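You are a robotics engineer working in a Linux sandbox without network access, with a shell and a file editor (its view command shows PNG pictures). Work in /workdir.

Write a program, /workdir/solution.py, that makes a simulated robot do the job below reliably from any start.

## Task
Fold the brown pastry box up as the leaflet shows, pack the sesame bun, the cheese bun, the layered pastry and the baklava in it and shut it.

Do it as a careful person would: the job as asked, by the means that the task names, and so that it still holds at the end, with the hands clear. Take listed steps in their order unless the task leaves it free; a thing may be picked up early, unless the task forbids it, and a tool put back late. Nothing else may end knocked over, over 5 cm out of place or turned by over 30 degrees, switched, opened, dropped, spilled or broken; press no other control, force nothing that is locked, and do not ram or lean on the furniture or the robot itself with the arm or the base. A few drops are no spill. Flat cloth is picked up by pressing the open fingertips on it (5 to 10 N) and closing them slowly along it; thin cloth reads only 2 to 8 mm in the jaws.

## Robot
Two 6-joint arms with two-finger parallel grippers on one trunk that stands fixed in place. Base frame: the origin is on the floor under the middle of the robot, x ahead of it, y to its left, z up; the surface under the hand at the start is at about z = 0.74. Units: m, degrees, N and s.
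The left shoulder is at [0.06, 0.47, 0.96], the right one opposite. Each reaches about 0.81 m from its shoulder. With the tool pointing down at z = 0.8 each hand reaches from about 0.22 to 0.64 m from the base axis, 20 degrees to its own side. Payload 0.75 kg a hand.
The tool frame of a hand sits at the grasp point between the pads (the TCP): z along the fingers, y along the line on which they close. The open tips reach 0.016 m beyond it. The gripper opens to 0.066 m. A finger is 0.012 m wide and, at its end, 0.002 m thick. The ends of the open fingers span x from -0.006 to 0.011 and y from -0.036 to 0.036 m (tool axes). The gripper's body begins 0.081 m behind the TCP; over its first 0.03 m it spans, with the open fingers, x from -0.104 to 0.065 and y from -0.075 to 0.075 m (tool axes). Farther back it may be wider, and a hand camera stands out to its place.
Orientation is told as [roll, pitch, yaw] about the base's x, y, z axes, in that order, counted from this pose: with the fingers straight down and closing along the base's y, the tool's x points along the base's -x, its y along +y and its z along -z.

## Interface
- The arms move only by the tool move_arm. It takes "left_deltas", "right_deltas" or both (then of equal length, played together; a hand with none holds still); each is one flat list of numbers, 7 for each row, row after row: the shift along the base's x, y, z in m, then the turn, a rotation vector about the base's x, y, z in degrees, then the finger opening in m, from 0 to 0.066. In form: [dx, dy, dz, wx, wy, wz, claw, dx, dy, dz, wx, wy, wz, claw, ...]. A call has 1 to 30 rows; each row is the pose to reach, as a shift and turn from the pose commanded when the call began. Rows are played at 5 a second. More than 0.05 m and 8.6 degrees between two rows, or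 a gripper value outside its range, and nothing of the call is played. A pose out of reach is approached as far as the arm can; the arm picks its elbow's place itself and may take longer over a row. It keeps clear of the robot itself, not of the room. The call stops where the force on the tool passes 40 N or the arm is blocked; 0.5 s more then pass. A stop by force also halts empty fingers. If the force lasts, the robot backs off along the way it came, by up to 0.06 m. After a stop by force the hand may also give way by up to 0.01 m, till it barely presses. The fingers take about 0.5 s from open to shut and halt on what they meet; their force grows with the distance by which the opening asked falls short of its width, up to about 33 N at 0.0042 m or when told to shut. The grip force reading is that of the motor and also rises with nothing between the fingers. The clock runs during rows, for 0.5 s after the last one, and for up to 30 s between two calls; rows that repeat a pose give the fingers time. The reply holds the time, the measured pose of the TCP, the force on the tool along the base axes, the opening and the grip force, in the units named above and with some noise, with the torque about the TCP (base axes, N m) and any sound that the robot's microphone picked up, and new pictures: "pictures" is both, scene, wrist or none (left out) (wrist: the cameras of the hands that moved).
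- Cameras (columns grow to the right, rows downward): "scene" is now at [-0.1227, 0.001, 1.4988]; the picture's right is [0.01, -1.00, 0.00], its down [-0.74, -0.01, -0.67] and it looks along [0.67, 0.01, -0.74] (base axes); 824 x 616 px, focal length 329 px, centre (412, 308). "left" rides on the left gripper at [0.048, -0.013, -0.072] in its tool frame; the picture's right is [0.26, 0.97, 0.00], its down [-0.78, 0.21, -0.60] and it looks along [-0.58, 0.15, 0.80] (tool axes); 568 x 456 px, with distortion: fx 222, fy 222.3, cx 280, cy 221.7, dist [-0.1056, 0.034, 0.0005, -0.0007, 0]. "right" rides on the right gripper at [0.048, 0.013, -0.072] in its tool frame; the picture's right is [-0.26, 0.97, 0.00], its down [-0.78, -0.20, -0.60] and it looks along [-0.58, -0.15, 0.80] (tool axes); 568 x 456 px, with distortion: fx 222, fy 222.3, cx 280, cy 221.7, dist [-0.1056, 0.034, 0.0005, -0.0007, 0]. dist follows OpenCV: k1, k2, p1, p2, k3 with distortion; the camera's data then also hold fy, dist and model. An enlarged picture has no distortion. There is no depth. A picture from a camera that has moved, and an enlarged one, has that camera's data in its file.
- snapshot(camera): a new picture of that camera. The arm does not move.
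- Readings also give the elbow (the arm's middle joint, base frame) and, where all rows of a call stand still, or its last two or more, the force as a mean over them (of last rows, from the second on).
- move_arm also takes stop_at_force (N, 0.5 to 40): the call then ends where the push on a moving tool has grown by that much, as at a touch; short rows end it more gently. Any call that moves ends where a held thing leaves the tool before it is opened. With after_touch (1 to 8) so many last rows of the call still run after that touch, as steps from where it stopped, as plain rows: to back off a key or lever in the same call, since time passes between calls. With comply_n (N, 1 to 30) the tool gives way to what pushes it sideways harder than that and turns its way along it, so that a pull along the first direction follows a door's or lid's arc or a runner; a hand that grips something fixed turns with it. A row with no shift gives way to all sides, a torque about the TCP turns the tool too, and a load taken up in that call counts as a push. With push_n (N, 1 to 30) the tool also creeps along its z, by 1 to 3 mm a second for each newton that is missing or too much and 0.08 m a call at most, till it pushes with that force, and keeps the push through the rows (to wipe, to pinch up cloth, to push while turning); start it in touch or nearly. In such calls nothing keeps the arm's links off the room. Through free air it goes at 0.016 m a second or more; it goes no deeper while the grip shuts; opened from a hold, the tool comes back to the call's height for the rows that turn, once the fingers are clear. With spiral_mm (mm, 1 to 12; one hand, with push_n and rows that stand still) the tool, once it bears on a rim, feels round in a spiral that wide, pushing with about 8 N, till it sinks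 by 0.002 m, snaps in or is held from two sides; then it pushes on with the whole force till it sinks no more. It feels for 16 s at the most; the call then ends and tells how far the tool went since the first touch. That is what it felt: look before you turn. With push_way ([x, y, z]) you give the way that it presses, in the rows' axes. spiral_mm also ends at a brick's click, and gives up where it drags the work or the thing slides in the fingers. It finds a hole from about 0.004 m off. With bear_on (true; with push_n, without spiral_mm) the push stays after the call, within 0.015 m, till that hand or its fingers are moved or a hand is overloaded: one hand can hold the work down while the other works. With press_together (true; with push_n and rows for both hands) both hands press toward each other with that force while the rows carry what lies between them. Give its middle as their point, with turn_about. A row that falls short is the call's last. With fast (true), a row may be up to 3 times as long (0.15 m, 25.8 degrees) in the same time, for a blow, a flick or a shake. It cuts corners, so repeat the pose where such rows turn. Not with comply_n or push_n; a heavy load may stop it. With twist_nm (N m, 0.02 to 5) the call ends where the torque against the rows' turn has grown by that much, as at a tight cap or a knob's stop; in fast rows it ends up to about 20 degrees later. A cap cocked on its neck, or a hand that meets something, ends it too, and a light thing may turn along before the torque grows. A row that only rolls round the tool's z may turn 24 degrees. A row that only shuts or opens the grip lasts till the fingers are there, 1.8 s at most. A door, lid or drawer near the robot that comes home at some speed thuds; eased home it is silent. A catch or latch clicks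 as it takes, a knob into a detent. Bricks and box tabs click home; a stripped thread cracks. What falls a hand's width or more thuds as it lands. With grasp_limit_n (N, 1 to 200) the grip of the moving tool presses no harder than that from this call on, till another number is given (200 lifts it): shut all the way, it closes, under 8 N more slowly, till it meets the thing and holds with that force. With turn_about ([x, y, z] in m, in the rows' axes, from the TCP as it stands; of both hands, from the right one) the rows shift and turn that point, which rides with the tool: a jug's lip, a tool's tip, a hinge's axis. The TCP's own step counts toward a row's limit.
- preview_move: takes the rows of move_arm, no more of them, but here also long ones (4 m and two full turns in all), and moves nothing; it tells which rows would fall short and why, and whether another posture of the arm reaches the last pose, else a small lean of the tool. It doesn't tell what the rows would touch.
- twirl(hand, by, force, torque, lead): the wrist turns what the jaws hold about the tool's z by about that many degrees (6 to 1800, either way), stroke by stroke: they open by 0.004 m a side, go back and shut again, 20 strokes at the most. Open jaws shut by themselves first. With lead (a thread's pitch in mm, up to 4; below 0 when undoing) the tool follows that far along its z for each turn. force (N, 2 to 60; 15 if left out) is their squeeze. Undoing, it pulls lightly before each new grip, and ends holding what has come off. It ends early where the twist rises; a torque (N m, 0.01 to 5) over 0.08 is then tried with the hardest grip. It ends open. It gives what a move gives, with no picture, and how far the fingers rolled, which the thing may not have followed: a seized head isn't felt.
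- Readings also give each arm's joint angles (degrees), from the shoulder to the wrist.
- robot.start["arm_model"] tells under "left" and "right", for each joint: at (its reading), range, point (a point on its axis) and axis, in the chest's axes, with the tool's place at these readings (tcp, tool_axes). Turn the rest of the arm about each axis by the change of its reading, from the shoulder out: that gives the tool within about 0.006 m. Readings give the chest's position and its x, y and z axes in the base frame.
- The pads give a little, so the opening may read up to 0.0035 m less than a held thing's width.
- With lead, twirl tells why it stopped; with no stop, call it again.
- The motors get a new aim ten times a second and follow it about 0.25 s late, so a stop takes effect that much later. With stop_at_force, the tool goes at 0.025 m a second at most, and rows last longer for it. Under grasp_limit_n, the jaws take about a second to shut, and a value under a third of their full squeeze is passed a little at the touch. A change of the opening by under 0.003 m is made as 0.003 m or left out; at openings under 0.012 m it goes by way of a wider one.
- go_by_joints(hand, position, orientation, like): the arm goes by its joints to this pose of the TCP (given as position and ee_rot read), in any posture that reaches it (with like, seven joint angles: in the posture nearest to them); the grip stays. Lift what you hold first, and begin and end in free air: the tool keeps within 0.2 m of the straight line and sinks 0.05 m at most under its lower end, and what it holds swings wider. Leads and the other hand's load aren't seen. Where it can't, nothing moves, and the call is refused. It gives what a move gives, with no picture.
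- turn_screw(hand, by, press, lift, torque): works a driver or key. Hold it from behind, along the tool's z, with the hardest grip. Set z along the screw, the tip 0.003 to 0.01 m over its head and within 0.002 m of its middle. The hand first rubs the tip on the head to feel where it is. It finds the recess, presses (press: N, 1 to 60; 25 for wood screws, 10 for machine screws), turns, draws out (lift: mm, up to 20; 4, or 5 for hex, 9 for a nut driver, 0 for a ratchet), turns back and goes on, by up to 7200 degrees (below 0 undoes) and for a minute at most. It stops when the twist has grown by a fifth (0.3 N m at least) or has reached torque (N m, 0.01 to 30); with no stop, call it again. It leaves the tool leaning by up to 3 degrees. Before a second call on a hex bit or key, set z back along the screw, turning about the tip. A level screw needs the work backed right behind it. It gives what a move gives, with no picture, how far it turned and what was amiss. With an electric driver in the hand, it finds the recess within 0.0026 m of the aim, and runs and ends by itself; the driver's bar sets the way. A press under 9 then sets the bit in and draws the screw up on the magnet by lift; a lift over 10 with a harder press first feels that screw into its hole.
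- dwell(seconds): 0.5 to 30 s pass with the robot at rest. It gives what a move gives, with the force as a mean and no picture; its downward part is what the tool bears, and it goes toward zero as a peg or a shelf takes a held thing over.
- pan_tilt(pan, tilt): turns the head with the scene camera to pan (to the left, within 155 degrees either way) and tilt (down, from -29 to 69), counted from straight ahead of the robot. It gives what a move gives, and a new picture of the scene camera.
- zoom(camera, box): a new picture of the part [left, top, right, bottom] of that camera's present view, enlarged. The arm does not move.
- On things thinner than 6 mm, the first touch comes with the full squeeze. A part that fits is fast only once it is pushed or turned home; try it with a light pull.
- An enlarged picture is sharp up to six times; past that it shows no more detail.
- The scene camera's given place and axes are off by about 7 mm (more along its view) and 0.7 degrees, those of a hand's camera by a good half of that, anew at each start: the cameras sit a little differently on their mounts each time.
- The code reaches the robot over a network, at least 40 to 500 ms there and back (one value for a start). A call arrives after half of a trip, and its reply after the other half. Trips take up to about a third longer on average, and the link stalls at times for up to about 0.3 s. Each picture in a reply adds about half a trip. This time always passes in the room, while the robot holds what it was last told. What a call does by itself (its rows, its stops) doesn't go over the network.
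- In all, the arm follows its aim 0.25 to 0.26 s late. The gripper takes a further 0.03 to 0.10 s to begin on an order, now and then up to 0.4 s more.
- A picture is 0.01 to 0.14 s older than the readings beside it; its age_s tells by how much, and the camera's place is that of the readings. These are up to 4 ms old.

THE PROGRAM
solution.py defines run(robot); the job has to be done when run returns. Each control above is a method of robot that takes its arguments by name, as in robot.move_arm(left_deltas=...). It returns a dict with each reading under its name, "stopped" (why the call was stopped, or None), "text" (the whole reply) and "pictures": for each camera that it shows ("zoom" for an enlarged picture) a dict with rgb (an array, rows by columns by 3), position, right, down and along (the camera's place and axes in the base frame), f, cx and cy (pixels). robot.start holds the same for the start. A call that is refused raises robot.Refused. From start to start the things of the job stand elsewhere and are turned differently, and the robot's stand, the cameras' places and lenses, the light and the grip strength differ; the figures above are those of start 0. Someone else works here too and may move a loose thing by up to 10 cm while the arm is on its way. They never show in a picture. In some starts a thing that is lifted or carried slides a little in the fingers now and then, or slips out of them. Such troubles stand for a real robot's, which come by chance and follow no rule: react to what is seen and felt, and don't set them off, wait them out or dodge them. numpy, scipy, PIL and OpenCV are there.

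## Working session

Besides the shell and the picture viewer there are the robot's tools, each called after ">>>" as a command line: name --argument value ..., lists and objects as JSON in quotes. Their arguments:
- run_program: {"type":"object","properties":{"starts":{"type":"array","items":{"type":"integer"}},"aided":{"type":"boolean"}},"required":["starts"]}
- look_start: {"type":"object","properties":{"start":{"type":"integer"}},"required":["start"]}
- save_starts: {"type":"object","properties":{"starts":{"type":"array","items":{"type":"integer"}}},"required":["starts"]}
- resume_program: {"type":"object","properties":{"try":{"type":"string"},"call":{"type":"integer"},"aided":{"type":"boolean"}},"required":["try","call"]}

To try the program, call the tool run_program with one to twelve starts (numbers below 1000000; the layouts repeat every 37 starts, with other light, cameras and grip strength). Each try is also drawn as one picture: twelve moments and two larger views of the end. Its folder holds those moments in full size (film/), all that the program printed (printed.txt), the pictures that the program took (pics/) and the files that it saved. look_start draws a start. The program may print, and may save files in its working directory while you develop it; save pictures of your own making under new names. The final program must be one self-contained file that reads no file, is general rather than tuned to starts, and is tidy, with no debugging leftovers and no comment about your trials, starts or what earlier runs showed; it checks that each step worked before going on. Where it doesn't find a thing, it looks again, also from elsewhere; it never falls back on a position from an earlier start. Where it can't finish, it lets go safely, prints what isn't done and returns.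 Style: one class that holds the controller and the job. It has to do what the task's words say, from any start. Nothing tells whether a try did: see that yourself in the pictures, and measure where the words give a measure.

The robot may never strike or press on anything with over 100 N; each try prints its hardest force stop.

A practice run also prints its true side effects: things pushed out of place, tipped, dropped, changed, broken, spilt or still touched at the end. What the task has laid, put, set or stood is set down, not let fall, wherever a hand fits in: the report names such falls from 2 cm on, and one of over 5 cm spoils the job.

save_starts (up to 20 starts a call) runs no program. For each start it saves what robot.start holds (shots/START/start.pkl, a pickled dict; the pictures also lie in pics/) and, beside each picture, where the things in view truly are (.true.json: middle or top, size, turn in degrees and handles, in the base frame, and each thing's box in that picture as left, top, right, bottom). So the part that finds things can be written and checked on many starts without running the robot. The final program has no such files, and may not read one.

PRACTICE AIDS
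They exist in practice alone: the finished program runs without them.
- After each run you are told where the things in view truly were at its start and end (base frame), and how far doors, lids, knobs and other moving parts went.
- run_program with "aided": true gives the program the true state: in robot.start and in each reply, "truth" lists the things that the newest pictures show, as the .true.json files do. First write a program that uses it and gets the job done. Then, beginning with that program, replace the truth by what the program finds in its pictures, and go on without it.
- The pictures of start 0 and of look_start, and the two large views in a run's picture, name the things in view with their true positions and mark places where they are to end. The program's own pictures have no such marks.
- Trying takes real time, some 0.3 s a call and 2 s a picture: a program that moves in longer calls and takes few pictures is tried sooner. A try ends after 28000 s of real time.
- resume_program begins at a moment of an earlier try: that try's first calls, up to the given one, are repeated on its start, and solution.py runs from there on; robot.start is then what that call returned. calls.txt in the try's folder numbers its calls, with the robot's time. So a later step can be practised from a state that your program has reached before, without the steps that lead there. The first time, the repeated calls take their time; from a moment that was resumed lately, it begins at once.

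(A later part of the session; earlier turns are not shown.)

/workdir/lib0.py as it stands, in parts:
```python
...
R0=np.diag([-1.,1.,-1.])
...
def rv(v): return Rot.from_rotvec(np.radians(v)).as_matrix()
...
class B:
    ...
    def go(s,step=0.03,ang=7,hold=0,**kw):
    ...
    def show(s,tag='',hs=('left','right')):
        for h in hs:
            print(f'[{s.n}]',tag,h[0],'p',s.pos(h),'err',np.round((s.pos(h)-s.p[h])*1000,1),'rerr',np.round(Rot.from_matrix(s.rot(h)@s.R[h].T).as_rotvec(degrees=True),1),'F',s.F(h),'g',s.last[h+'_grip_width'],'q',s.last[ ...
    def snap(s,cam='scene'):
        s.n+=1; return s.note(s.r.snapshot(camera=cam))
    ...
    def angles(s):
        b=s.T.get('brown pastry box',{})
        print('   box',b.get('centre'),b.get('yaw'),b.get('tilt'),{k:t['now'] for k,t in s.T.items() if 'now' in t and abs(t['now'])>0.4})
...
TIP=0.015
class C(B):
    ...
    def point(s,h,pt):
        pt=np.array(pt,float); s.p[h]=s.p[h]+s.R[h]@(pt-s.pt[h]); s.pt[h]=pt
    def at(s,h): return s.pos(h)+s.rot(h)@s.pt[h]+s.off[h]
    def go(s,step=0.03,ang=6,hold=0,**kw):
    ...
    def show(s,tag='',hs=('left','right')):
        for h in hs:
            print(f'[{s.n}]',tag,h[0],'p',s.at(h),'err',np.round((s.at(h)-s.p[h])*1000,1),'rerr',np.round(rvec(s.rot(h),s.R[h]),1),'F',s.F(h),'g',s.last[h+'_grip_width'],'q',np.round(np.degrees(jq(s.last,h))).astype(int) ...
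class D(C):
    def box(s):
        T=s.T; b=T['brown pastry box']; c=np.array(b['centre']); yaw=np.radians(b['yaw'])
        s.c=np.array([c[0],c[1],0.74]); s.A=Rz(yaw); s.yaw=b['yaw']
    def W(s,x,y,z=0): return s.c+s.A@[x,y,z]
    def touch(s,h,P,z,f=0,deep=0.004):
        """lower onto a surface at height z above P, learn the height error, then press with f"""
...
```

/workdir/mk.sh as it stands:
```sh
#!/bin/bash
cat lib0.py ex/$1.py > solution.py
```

```bash
cd /workdir && cat lib0.py && cat ex/a9.py && ls runs ex
```

```text
import numpy as np, json, time
from scipy.spatial.transform import Rotation as Rot
R0=np.diag([-1.,1.,-1.])
def rpy2R(r): return Rot.from_euler('xyz',r,degrees=True).as_matrix()@R0
def R2rpy(R): return Rot.from_matrix(R@R0.T).as_euler('xyz',degrees=True)
def rv(v): return Rot.from_rotvec(np.radians(v)).as_matrix()
def unit(v):
    v=np.asarray(v,float); return v/np.linalg.norm(v)
def frame(z,y):
    z=unit(z); y=np.asarray(y,float); y=unit(y-z*(y@z)); return np.column_stack([np.cross(y,z),y,z])
np.set_printoptions(precision=4,suppress=True,linewidth=200)
class B:
    def __init__(s,robot):
        s.r=robot; s.last=robot.start; s.T={}
        s.p={h:np.array(s.last[h+'_position']) for h in ('left','right')}
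        s.R={h:rpy2R(s.last[h+'_ee_rot']) for h in ('left','right')}
        s.g={h:s.last[h+'_grip_width'] for h in ('left','right')}
        s.note(robot.start); s.n=0
    def note(s,r):
        if 'left_position' in r or 'right_position' in r: s.last={**s.last,**r}
        for t in r.get('truth') or []: s.T[t['name'].replace('brown pastry box ','')]=t
        return r
    def pos(s,h): return np.array(s.last[h+'_position'])
    def rot(s,h): return rpy2R(s.last[h+'_ee_rot'])
    def F(s,h): return np.array(s.last[h+'_ft_force'])
    def go(s,step=0.03,ang=7,hold=0,**kw):
        W={h:kw.pop(h) for h in ('left','right') if h in kw}
        for h in W:
            if isinstance(W[h],tuple): W[h]=[W[h]]
        K=max(len(w) for w in W.values()); rows={h:[] for h in W}
        cur={h:(s.p[h],s.R[h],s.g[h]) for h in W}
        for k in range(K):
            nxt={};n=1
            for h in W:
                w=W[h][min(k,len(W[h])-1)]; w=tuple(w)+(None,)*(3-len(w))
                nxt[h]=tuple(c if x is None else x for c,x in zip(cur[h],w))
                n=max(n,int(np.ceil(np.linalg.norm(np.array(nxt[h][0])-cur[h][0])/step-1e-9)),int(np.ceil(np.degrees(Rot.from_matrix(nxt[h][1]@cur[h][1].T).magnitude())/ang-1e-9)))
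            for h in W:
                a,b=cur[h],nxt[h]; v=Rot.from_matrix(b[1]@a[1].T).as_rotvec(degrees=True)
                for i in range(1,n+1):
                    t=i/n; rows[h].append((np.array(a[0])*(1-t)+np.array(b[0])*t,rv(v*t)@a[1],a[2]*(1-t)+b[2]*t))
            cur=nxt
        for h in W: rows[h]+=[rows[h][-1]]*hold
        N=len(next(iter(rows.values()))); pics=kw.pop('pictures',None)
        for i in range(0,N,30):
            a={}
            for h in W:
                a[h+'_deltas']=[float(x) for p,R,g in rows[h][i:i+30] for x in [*(p-s.p[h]),*Rot.from_matrix(R@s.R[h].T).as_rotvec(degrees=True),min(0.066,max(0,g))]]
            if pics and i+30>=N: a['pictures']=pics
            r=s.note(s.r.move_arm(**a,**kw)); s.n+=1
            for h in W: s.p[h],s.R[h],s.g[h]=rows[h][i:i+30][-1]
            if r['stopped']:
                print('STOPPED',r['stopped'])
                for h in W: s.p[h],s.R[h]=s.pos(h),s.rot(h)
                break
        return r
    def show(s,tag='',hs=('left','right')):
        for h in hs:
            print(f'[{s.n}]',tag,h[0],'p',s.pos(h),'err',np.round((s.pos(h)-s.p[h])*1000,1),'rerr',np.round(Rot.from_matrix(s.rot(h)@s.R[h].T).as_rotvec(degrees=True),1),'F',s.F(h),'g',s.last[h+'_grip_width'],'q',s.last[h+'_joint angles'])
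    def snap(s,cam='scene'):
        s.n+=1; return s.note(s.r.snapshot(camera=cam))
    def zoomat(s,P,w,cam=None):
        c=cam or s.r.start['pictures']['scene']
        d=np.array(P)-c['position']; z=d@c['along']
        u=c['cx']+c['f']*(d@c['right'])/z; v=c['cy']+c['f']*(d@c['down'])/z; a=c['f']*w/z/2
        s.n+=1
        return s.note(s.r.zoom(camera='scene',box=[int(u-a),int(v-a*.75),int(u+a),int(v+a*.75)]))
    def angles(s):
        b=s.T.get('brown pastry box',{})
        print('   box',b.get('centre'),b.get('yaw'),b.get('tilt'),{k:t['now'] for k,t in s.T.items() if 'now' in t and abs(t['now'])>0.4})
SG={'left':-1,'right':1}
def Rz(a): c,s=np.cos(a),np.sin(a); return np.array([[c,-s,0],[s,c,0],[0,0,1.]])
def Ry(a): c,s=np.cos(a),np.sin(a); return np.array([[c,0,s],[0,1.,0],[-s,0,c]])
def Rx(a): c,s=np.cos(a),np.sin(a); return np.array([[1.,0,0],[0,c,-s],[0,s,c]])
LIM=np.radians([[-175,175],[-104,70],[2,178],[-175,175],[-105,126],[-175,175]])
def fk(h,q):
    s=SG[h]; A=Rz(s*q[0]); R=A@Ry(q[1]+q[2])@Rz(s*q[3])@Ry(q[4])@Rz(s*q[5])
    return np.array([0.06,-0.47*s,0.96])+A@(Ry(q[1])@[0.06,0,0.3]+Ry(q[1]+q[2])@[0,0,0.3])+R[:,2]*0.1997,R
def ik(h,p,R,near=None):
    s=SG[h]; w=np.array(p)-R[:,2]*0.1997-[0.06,-0.47*s,0.96]
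    az=np.arctan2(w[1],w[0]); r=np.hypot(w[0],w[1]); d=np.hypot(r,w[2]); a=np.hypot(0.06,0.3); o=np.arctan2(0.06,0.3)
    if d>a+0.3: return None
    el=np.arccos((d*d-a*a-0.09)/(0.6*a)); up=np.arctan2(r,w[2])-np.arctan2(0.3*np.sin(el),a+0.3*np.cos(el))
    M=(Rz(az)@Ry(up+el)).T@R
    q5=np.arccos(np.clip(M[2,2],-1,1)); q4=np.arctan2(M[1,2],M[0,2]); q6=np.arctan2(M[2,1],-M[2,0])
    q=np.array([s*az,up-o,el+o,s*q4,q5,s*q6])
    if near is not None:
        alt=q+[0,0,0,np.pi,-2*q5,np.pi]
        C=[near+(c-near+np.pi)%(2*np.pi)-np.pi for c in (q,alt)]
        q=min(C,key=lambda c:np.abs(c-near).sum())
    return q
def jq(r,h): return np.radians(np.array(r[h+'_joint angles'])[[0,1,3,4,5,6]])
def jac(h,q,tip=np.zeros(3)):
    s=SG[h]; A=Rz(s*q[0]); S=np.array([0.06,-0.47*s,0.96]); E=S+A@Ry(q[1])@[0.06,0,0.3]; Fm=A@Ry(q[1]+q[2]); W=E+Fm[:,2]*0.3
    G=Fm@Rz(s*q[3]); R=G@Ry(q[4])@Rz(s*q[5]); P=W+R[:,2]*0.1997+R@tip
    ax=[np.array([0,0,s*1.]),A[:,1],A[:,1],s*Fm[:,2],G[:,1],s*R[:,2]]; pt=[S,S,E,W,W,W]
    return np.array([np.r_[np.cross(a,P-o),a] for a,o in zip(ax,pt)]).T
def grav(h,q):
    """gravity moment arms per joint for unit masses at elbow, wrist, hand"""
    s=SG[h]; J=jac(h,q,np.array([-0.01,0,-0.12]))
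    re=(Ry(q[1])@[0.06,0,0.3])[0]; rf=0.3*np.sin(q[1]+q[2])
    return np.array([[0,re,0,0,0,0],[0,re+rf,rf,0,0,0],-J[2]])
DEAD=np.radians([0.25,0.6,0.46,0.14,0.14,0.33]); SAG=np.radians([0,2.5,1.75,5.5,4.5,0]); KJ=np.array([70.,250,200,60,90,10])
def sag(h,q): return SAG*-jac(h,q,np.array([-0.01,0,-0.12]))[2]
def rvec(A,B_): return Rot.from_matrix(A@B_.T).as_rotvec(degrees=True)
TIP=0.015
class C(B):
    """friction-compensated motion; waypoints (p,R,g,F): p is the place of the point `pt` (tool frame) ; F the force to exert"""
    def __init__(s,robot,state=None):
        B.__init__(s,robot)
        s.cp={};s.cR={};s.dir={};s.f={};s.pt={};s.off={}
        for h in SG:
            q=s.q(h); s.cp[h],s.cR[h]=fk(h,q-sag(h,q)); s.dir[h]=np.zeros(6); s.f[h]=np.zeros(3); s.pt[h]=np.zeros(3); s.off[h]=np.zeros(3)
            if robot.start['t']==0: s.cR[h]=R0.copy()
        if state:
            for k,v in state.items(): setattr(s,k,{h:np.array(x) for h,x in v.items()})
    def state(s): print('STATE',s.n,{k:{h:np.round(getattr(s,k)[h],5).tolist() for h in SG} for k in ('cp','cR','dir','f','pt','off','p','R','g')})
    def q(s,h): return ik(h,s.pos(h),s.rot(h),jq(s.last,h))
    def point(s,h,pt):
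        pt=np.array(pt,float); s.p[h]=s.p[h]+s.R[h]@(pt-s.pt[h]); s.pt[h]=pt
    def at(s,h): return s.pos(h)+s.rot(h)@s.pt[h]+s.off[h]
    def go(s,step=0.03,ang=6,hold=0,**kw):
        W={h:kw.pop(h) for h in ('left','right') if h in kw}
        for h in W:
            if isinstance(W[h],tuple): W[h]=[W[h]]
        K=max(len(w) for w in W.values()); rows={h:[] for h in W}
        cur={h:(s.p[h],s.R[h],s.g[h],s.f[h]) for h in W}
        for k in range(K):
            nxt={};n=1
            for h in W:
                w=W[h][min(k,len(W[h])-1)]; w=tuple(w)+(None,)*(4-len(w))
                nxt[h]=tuple(c if x is None else np.array(x,float) for c,x in zip(cur[h],w))
                n=max(n,int(np.ceil(np.linalg.norm(nxt[h][0]-cur[h][0])/step-1e-9)),int(np.ceil(np.linalg.norm(rvec(nxt[h][1],cur[h][1]))/ang-1e-9)))
            for h in W:
                a,b=cur[h],nxt[h]; v=rvec(b[1],a[1])
                for i in range(1,n+1):
                    t=i/n; rows[h].append((a[0]*(1-t)+b[0]*t,rv(v*t)@a[1],a[2]*(1-t)+b[2]*t,a[3]*(1-t)+b[3]*t))
            cur=nxt
        cmd={}
        for h in W:
            rows[h]+=[rows[h][-1]]*hold
            q0=ik(h,s.p[h]-s.off[h]-s.R[h]@s.pt[h],s.R[h],jq(s.last,h)); cmd[h]=[]
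            for p,R,g,f in rows[h]:
                q=ik(h,p-s.off[h]-R@s.pt[h],R,q0)
                assert q is not None and (q>LIM[:,0]).all() and (q<LIM[:,1]).all(),(h,p,R,q)
                s.dir[h]=np.clip(s.dir[h]+(q-q0)/np.radians(0.25),-1,1); q0=q
                cmd[h].append((*fk(h,q-sag(h,q)+DEAD*s.dir[h]+jac(h,q,s.pt[h])[:3].T@f/KJ),g))
            s.p[h],s.R[h],s.g[h],s.f[h]=rows[h][-1]
        prev={h:(s.cp[h],s.cR[h],cmd[h][0][2]) for h in W}; out={h:[] for h in W}
        for i in range(len(cmd[h])):
            n=max(int(np.ceil(max(np.linalg.norm(cmd[h][i][0]-prev[h][0])/0.048,np.linalg.norm(rvec(cmd[h][i][1],prev[h][1]))/8.3,1e-6))) for h in W)
            for h in W:
                a,b=prev[h],cmd[h][i]; v=rvec(b[1],a[1])
                out[h]+=[(a[0]+(b[0]-a[0])*k/n,rv(v*k/n)@a[1],b[2]) for k in range(1,n+1)]; prev[h]=b
        N=len(out[h]); pics=kw.pop('pictures',None)
        for i in range(0,N,30):
            a={h+'_deltas':[float(x) for p,R,g in out[h][i:i+30] for x in [*(p-s.cp[h]),*rvec(R,s.cR[h]),min(0.066,max(0,g))]] for h in W}
            if pics and i+30>=N: a['pictures']=pics
            r=s.note(s.r.move_arm(**a,**kw)); s.n+=1
            for h in W: s.cp[h],s.cR[h]=out[h][i:i+30][-1][:2]
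            if r['stopped'] or 'short' in r['text']:
                print('STOPPED',r['stopped'],[l for l in r['text'].split('\n') if 'short' in l])
                for h in W:
                    q=s.q(h); s.cp[h],s.cR[h]=fk(h,q-sag(h,q)); s.p[h],s.R[h]=s.at(h),s.rot(h)
                break
        return r
    def show(s,tag='',hs=('left','right')):
        for h in hs:
            print(f'[{s.n}]',tag,h[0],'p',s.at(h),'err',np.round((s.at(h)-s.p[h])*1000,1),'rerr',np.round(rvec(s.rot(h),s.R[h]),1),'F',s.F(h),'g',s.last[h+'_grip_width'],'q',np.round(np.degrees(jq(s.last,h))).astype(int))
class D(C):
    def box(s):
        T=s.T; b=T['brown pastry box']; c=np.array(b['centre']); yaw=np.radians(b['yaw'])
        s.c=np.array([c[0],c[1],0.74]); s.A=Rz(yaw); s.yaw=b['yaw']
    def W(s,x,y,z=0): return s.c+s.A@[x,y,z]
    def touch(s,h,P,z,f=0,deep=0.004):
        """lower onto a surface at height z above P, learn the height error, then press with f"""
        P=np.array([P[0],P[1],z]); s.go(**{h:(P+[0,0,0.012],None,None,[0,0,0])},step=0.02)
        for k in range(5):
            s.go(**{h:(P-[0,0,deep*k-0.002],)},step=0.006,hold=1)
            e=s.at(h)[2]-s.p[h][2]
            if e>0.0025: break
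        d=z-s.at(h)[2]; s.off[h]=s.off[h]+[0,0,d]; s.p[h]=s.p[h]+[0,0,d]
        s.go(**{h:(s.at(h),None,None,[0,0,-f])},hold=1); s.show('touch k=%d off=%.1f'%(k,s.off[h][2]*1000),[h])
def run(robot):
    b=D(robot); b.box()
    Rr=rv([30,-12,0])@rv([0,0,-90])@R0
    b.point('left',[0.003,-0.033,TIP]); b.point('right',[0.008,0,TIP])
    b.go(left=(b.W(0.155,0.03,0.08),rv([-15,0,0])@rv([0,0,90])@R0,0.066),right=(b.W(-0.04,0.02,0.05),Rr,0.0),hold=1); b.show()
    b.touch('right',b.W(-0.04,0.02),0.743,25)
    y=0.055
    for lean,f,top in [(10,8,40),(10,10,40),(15,10,40),(15,6,40)]:
        b.snap(); b.box(); b.angles(); print('TRY',lean,f)
        Rl=b.A@rv([0,lean,0])@rv([-6,0,0])@rv([0,0,90])@R0
        b.go(left=(b.W(0.152,y,0.03),Rl,0.066,[0,0,0]))
        b.touch('left',b.W(0.152,y),0.74,1.5)
        b.go(left=[(b.W(0.139,y),),(None,None,None,b.A@[-f,0,-1.5])],hold=1,step=0.004); b.show('',['left'])
        e=b.at('left'); b.p['left']=e; P=[]
        for a in np.arange(5,top+1,5):
            t=np.radians(a); P.append((e+b.A@[0.054*(np.cos(t)-1),0,0.054*np.sin(t)],None,None,b.A@[-f,0,3]))
        b.go(left=P,pictures='wrist'); b.show('',['left']); b.angles()
        if b.T['right side']['now']>6: break
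        b.go(left=(b.W(0.152,y,0.03),None,None,[0,0,0]))
    else: return
    b.state()
    def arc(a,r=0.04):
        t=np.radians(a); return b.W(0.0865+r*np.cos(t),y,0.0015+r*np.sin(t))
    b.go(left=(arc(-0,0.07)+[0,0,0.01],None,None,[0,0,0]),hold=1,step=0.008,pictures='wrist'); b.show('',['left']); b.angles()
ex:
a1.py
a2.py
a3.py
a4.py
a5.py
a6.py
a7.py
a8.py
a9.py

runs:
002_start0
003_start0
004_start0
005_start0
006_start0
006_start7
007_start0
008_start0
009_start0
010_start0
011_start0
012_start8
013_start8
```

View /workdir/start0/pics/000_scene.png

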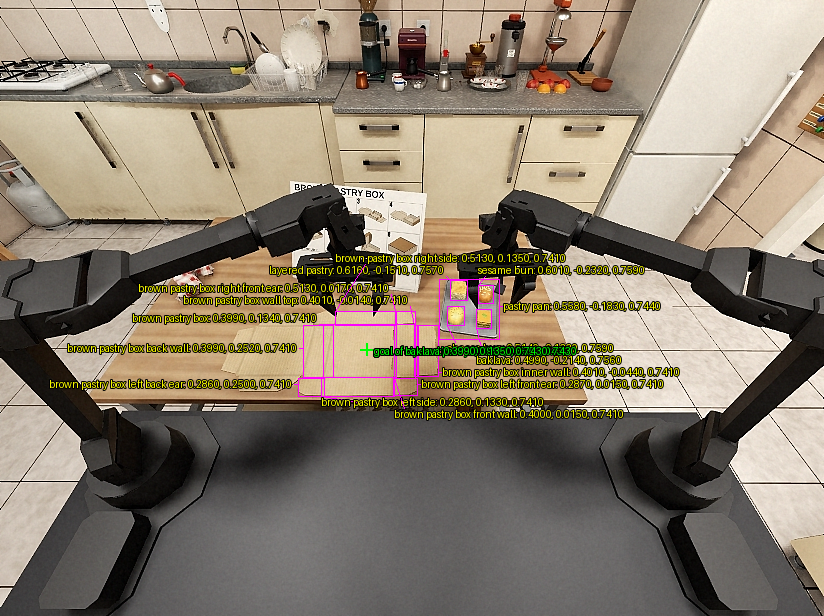

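```bash
cd /workdir && cat runs/013_start8/printed.txt | cut -c1-400 && cat runs/013_start8/calls.txt | cut -c1-160 && ls runs/013_start8 runs/013_start8/pics runs/013_start8/film; ls *.png *.py
```

```text
[1]  l p [0.5167 0.0864 0.8186] err [ 1.9  1.  -1.4] rerr [ 0.1 -0.5 -0.1] F [-4.8  2.7  0.4] g 0.0659 q [ 38  44  66  13  60 122]
[1]  r p [0.3221 0.1088 0.7894] err [ 1.5  2.8 -0.6] rerr [ 0.3 -0.3  0.3] F [-1.8 -5.5  2.1] g 0.0 q [ 65  46  75   4  26 151]
[4] touch k=0 off=-8.2 r p [0.3226 0.1097 0.7423] err [-0.4 -0.4 -0.7] rerr [-0.  -0.6  0.7] F [ 1.2  0.8 22.1] g 0.0 q [ 65  51  74   5  22 150]
   box [0.357, 0.081, 0.741] -9.0 0 {}
TRY 10 8
[10] touch k=1 off=-3.5 l p [0.5186 0.1105 0.7403] err [ 1.  -0.9  0.3] rerr [-0.  -0.3 -0.5] F [-8.1  5.1  2.2] g 0.0659 q [ 36  60  48  10  77 114]
[11]  l p [0.5035 0.1143 0.7402] err [0.6 0.7 0.2] rerr [ 0.2 -0.3 -0.6] F [ 9.5 -2.6  2.7] g 0.0659 q [ 36  57  56  10  74 114]
[12]  l p [0.4703 0.1033 0.7677] err [-20.7 -13.   -7.2] rerr [ 0.6  1.6 -2.9] F [ 6.8 -5.1 -2. ] g 0.0659 q [ 39  51  62  11  75 114]
   box [0.356, 0.081, 0.741] -9.0 0 {}
   box [0.356, 0.081, 0.741] -9.0 0 {}
TRY 10 10
[20] touch k=2 off=-3.6 l p [0.5172 0.1123 0.7411] err [ 0.3 -0.9  1.1] rerr [-0.1 -0.4 -0.4] F [-4.6  2.7 -0.8] g 0.0659 q [ 36  60  50  10  77 114]
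[21]  l p [0.5024 0.115  0.7405] err [0.5 1.4 0.5] rerr [ 0.1 -0.1 -0.5] F [11.6 -1.1  2.7] g 0.0659 q [ 36  56  56  10  74 114]
[22]  l p [0.4628 0.102  0.7656] err [-27.1 -14.9  -9.6] rerr [ 0.6  2.4 -3.5] F [ 6.3 -4.  -2.2] g 0.0659 q [ 40  51  62  11  76 114]
   box [0.355, 0.082, 0.741] -9.0 0 {'right side': 2.4}
   box [0.355, 0.082, 0.741] -9.0 0 {'right side': 2.4}
TRY 15 10
[29] touch k=1 off=-5.0 l p [0.514  0.1128 0.74  ] err [ 0.4 -0.2  0. ] rerr [-0.1 -0.2 -0.2] F [ 6.1 -4.7  3.2] g 0.0655 q [ 35  64  41  12  86 114]
[30]  l p [0.5003 0.1146 0.7404] err [-0.6 -0.   0.4] rerr [-0.1  0.1 -0.7] F [15.1 -3.4  2.8] g 0.0659 q [ 36  61  48  12  82 114]
[31]  l p [0.4872 0.1174 0.7735] err [-0.6  0.9 -1.6] rerr [ 0.1  0.2 -0.5] F [14.  -2.8 -1.3] g 0.0659 q [ 36  54  54  12  83 115]
   box [0.355, 0.082, 0.741] -8.0 0 {'right side': 41.5}
STATE 31 {'cp': {'left': [0.44144, 0.10587, 0.82012], 'right': [0.30666, 0.07204, 0.71645]}, 'cR': {'left': [[-0.16831, -0.94462, -0.28173], [-0.9785, 0.19467, -0.06814], [0.11921, 0.2642, -0.95707]], 'right': [[-0.04327, 0.98709, 0.15422], [0.91237, -0.02385, 0.40867], [0.40707, 0.15839, -0.89956]]}, 'dir': {'left': [1.0, -1.0, 1.0, 1.0, -0.98769, 1.0], 'right': [0.82132, 1.0, -1.0, -0.06487, 1.0
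[32]  l p [0.5194 0.1119 0.7531] err [1.2 0.1 1.6] rerr [-0.3 -0.3 -0. ] F [-7.5  5.2  1.2] g 0.0659 q [ 35  65  37  12  89 115]
   box [0.355, 0.082, 0.741] -8.0 0 {'right side': 17.4}
1 4.1 s move_arm
2 5.3 s move_arm
3 6.8 s move_arm
4 8.2 s move_arm
5 8.5 s snapshot
6 10.1 s move_arm
7 11.2 s move_arm
8 12.6 s move_arm
9 13.8 s move_arm
10 15.1 s move_arm
11 17.1 s move_arm
12 19.6 s move_arm
13 21.1 s move_arm
14 21.4 s snapshot
15 22.8 s move_arm
16 23.8 s move_arm
17 25.2 s move_arm
18 26.5 s move_arm
19 27.8 s move_arm
20 29.0 s move_arm
21 31.0 s move_arm
22 33.5 s move_arm
23 35.0 s move_arm
24 35.4 s snapshot
25 36.5 s move_arm
26 37.6 s move_arm
27 39.0 s move_arm
28 40.2 s move_arm
29 41.5 s move_arm
30 43.5 s move_arm
31 46.0 s move_arm
32 48.2 s move_arm
runs/013_start8:
calls.txt
film
film.png
pics
printed.txt
solution.py

runs/013_start8/film:
00_0s.png
01_5s.png
02_9s.png
03_14s.png
04_20s.png
05_21s.png
06_27s.png
07_33s.png
08_35s.png
09_41s.png
10_48s.png
11_48s.png

runs/013_start8/pics:
000_left.json
000_left.png
000_right.json
000_right.png
000_scene.json
000_scene.png
006_scene.json
006_scene.png
014_left.json
014_left.png
017_scene.json
017_scene.png
026_left.json
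026_left.png
029_scene.json
029_scene.png
037_left.json
037_left.png
038_left.json
038_left.png
an1.py
an2.py
cam.py
lib0.py
m.png
mont.py
solution.py
summ.py
```

View /workdir/runs/013_start8/film.png

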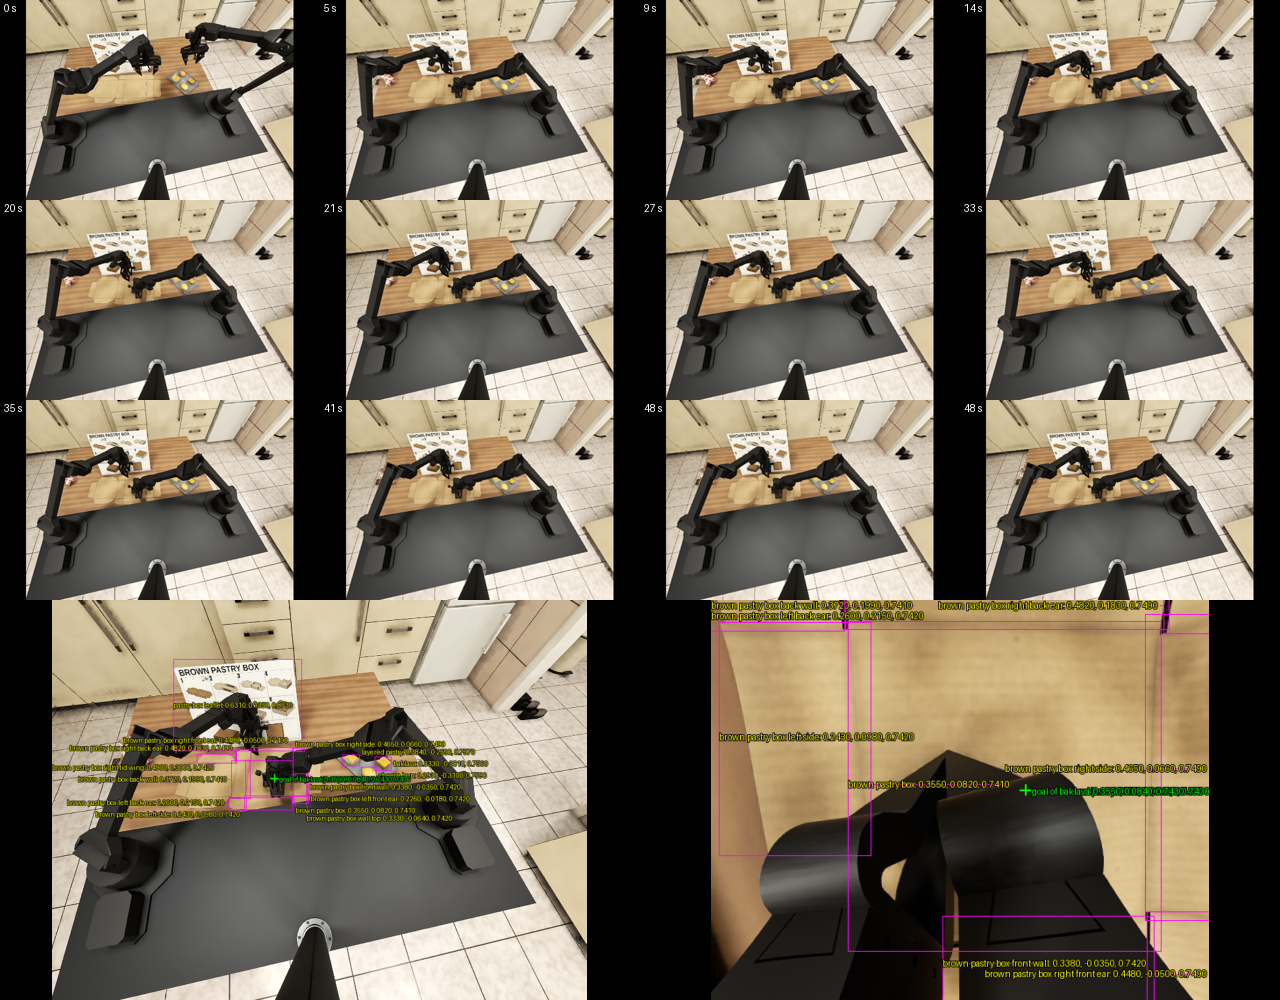

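```bash
cd /workdir && grep STATE runs/013_start8/printed.txt; ls -la runs/00[2-5]_start0/pics | grep zoom | head -20
```

```text
STATE 31 {'cp': {'left': [0.44144, 0.10587, 0.82012], 'right': [0.30666, 0.07204, 0.71645]}, 'cR': {'left': [[-0.16831, -0.94462, -0.28173], [-0.9785, 0.19467, -0.06814], [0.11921, 0.2642, -0.95707]], 'right': [[-0.04327, 0.98709, 0.15422], [0.91237, -0.02385, 0.40867], [0.40707, 0.15839, -0.89956]]}, 'dir': {'left': [1.0, -1.0, 1.0, 1.0, -0.98769, 1.0], 'right': [0.82132, 1.0, -1.0, -0.06487, 1.0, 0.03405]}, 'f': {'left': [-9.87688, 1.56434, 3.0], 'right': [0.0, 0.0, -25.0]}, 'pt': {'left': [0.003, -0.033, 0.015], 'right': [0.008, 0.0, 0.015]}, 'off': {'left': [0.0, 0.0, -0.00505], 'right': [0.0, 0.0, -0.00822]}, 'p': {'left': [0.4878, 0.11654, 0.77506], 'right': [0.323, 0.1101, 0.743]}, 'R': {'left': [[-0.12886, -0.95403, -0.27058], [-0.98651, 0.1511, -0.06298], [0.10097, 0.25882, -0.96063]], 'right': [[-0.05339, 0.97864, 0.19851], [0.86652, -0.05339, 0.49628], [0.49628, 0.19851, -0.84516]]}, 'g': {'left': 0.066, 'right': 0.0}}
-rw-r--r-- 1 agent agent    195 Jan  1  1970 002_zoom.json
-rw-r--r-- 1 agent agent 823682 Jan  1  1970 002_zoom.png
-rw-r--r-- 1 agent agent    197 Jan  1  1970 003_zoom.json
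-rw-r--r-- 1 agent agent 789654 Jan  1  1970 003_zoom.png
-rw-r--r-- 1 agent agent    196 Jan  1  1970 004_zoom.json
-rw-r--r-- 1 agent agent 767703 Jan  1  1970 004_zoom.png
-rw-r--r-- 1 agent agent    196 Jan  1  1970 005_zoom.json
-rw-r--r-- 1 agent agent 777347 Jan  1  1970 005_zoom.png
-rw-r--r-- 1 agent agent    195 Jan  1  1970 006_zoom.json
-rw-r--r-- 1 agent agent 769773 Jan  1  1970 006_zoom.png
-rw-r--r-- 1 agent agent    195 Jan  1  1970 007_zoom.json
-rw-r--r-- 1 agent agent 746516 Jan  1  1970 007_zoom.png
-rw-r--r-- 1 agent agent    193 Jan  1  1970 008_zoom.json
-rw-r--r-- 1 agent agent 719164 Jan  1  1970 008_zoom.png
-rw-r--r-- 1 agent agent    195 Jan  1  1970 009_zoom.json
-rw-r--r-- 1 agent agent 711155 Jan  1  1970 009_zoom.png
-rw-r--r-- 1 agent agent    196 Jan  1  1970 004_zoom.json
-rw-r--r-- 1 agent agent 766048 Jan  1  1970 004_zoom.png
-rw-r--r-- 1 agent agent    195 Jan  1  1970 006_zoom.json
-rw-r--r-- 1 agent agent 768364 Jan  1  1970 006_zoom.png
```

```bash
cd /workdir && cat > ex/a10.py <<'EOF'
def run(robot):
    b=D(robot); b.box()
    k=int(robot.start['pictures']['scene']['rgb'][::7,::7].astype(int).sum())%6
    lean,f,up=[(15,16,0),(5,16,0),(15,20,2),(-3,16,0),(15,13,0),(8,20,0)][k]
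    Rr=rv([30,-12,0])@rv([0,0,-90])@R0
    b.point('left',[0.003,-0.033,TIP]); b.point('right',[0.008,0,TIP])
    b.go(left=(b.W(0.155,0.03,0.08),rv([-15,0,0])@rv([0,0,90])@R0,0.066),right=(b.W(-0.055,0.03,0.05),Rr,0.0),hold=1)
    b.touch('right',b.W(-0.055,0.03),0.743,28)
    y=0.05
    for t in range(3):
        b.snap(); b.box(); b.angles(); print('TRY',lean,f,up)
        Rl=b.A@rv([0,lean,0])@rv([-6,0,0])@rv([0,0,90])@R0
        b.go(left=(b.W(0.152,y,0.03),Rl,0.066,[0,0,0]))
        b.touch('left',b.W(0.152,y),0.74,1.5)
        b.go(left=[(b.W(0.139,y),),(None,None,None,b.A@[-f/2,0,-1.5]),(None,None,None,b.A@[-f,0,-1.5])],right=[(None,),(None,None,None,b.A@[f/6,0,-28]),(None,None,None,b.A@[f/3,0,-28])],hold=1,step=0.004); b.show('')
        e=b.at('left'); b.p['left']=e; P=[]
        for a in np.arange(5,41,5):
            t=np.radians(a); P.append((e+b.A@[0.054*(np.cos(t)-1),0,0.054*np.sin(t)],None,None,b.A@[-f+max(0,a-20)/20*(f-8),0,up]))
        b.go(left=P,right=(None,),pictures='wrist'); b.show(''); b.angles()
        print('RESULT',lean,f,up,b.T['right side']['now'])
        if b.T['right side']['now']>15: break
        b.go(left=(b.W(0.152,y,0.03),None,None,[0,0,0]),right=(None,None,None,[0,0,-28]))
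    else: return
    b.box()
    def arc(a,r=0.04):
        t=np.radians(a); return b.W(0.0865+r*np.cos(t),y,0.0015+r*np.sin(t))
    a0=40
    for top in (65,90,110,130):
        Rl=b.A@rv([0,min(10,90-top+10),0])@rv([-6,0,0])@rv([0,0,90])@R0
        b.go(left=[(arc(a,0.046),None,None,b.A@[-3*np.sin(np.radians(a)),0,3*np.cos(np.radians(a))]) for a in np.arange(a0,top+1,5)],right=(None,None,None,[0,0,-25]),hold=1,pictures='wrist'); b.show('',['left']); b.angles(); A=b.T['right side']['now']
        b.go(left=[(arc(a,0.046),None,None,[0,0,0]) for a in np.arange(top,top-51,-10)],hold=1,pictures='wrist'); b.show('',['left']); b.angles(); B_=b.T['right side']['now']
        b.r.dwell(seconds=5); b.snap('left'); print('SPRING',A,B_,b.T['right side']['now'])
        a0=top-50
EOF
./mk.sh a10
```

```text
(no output)
```

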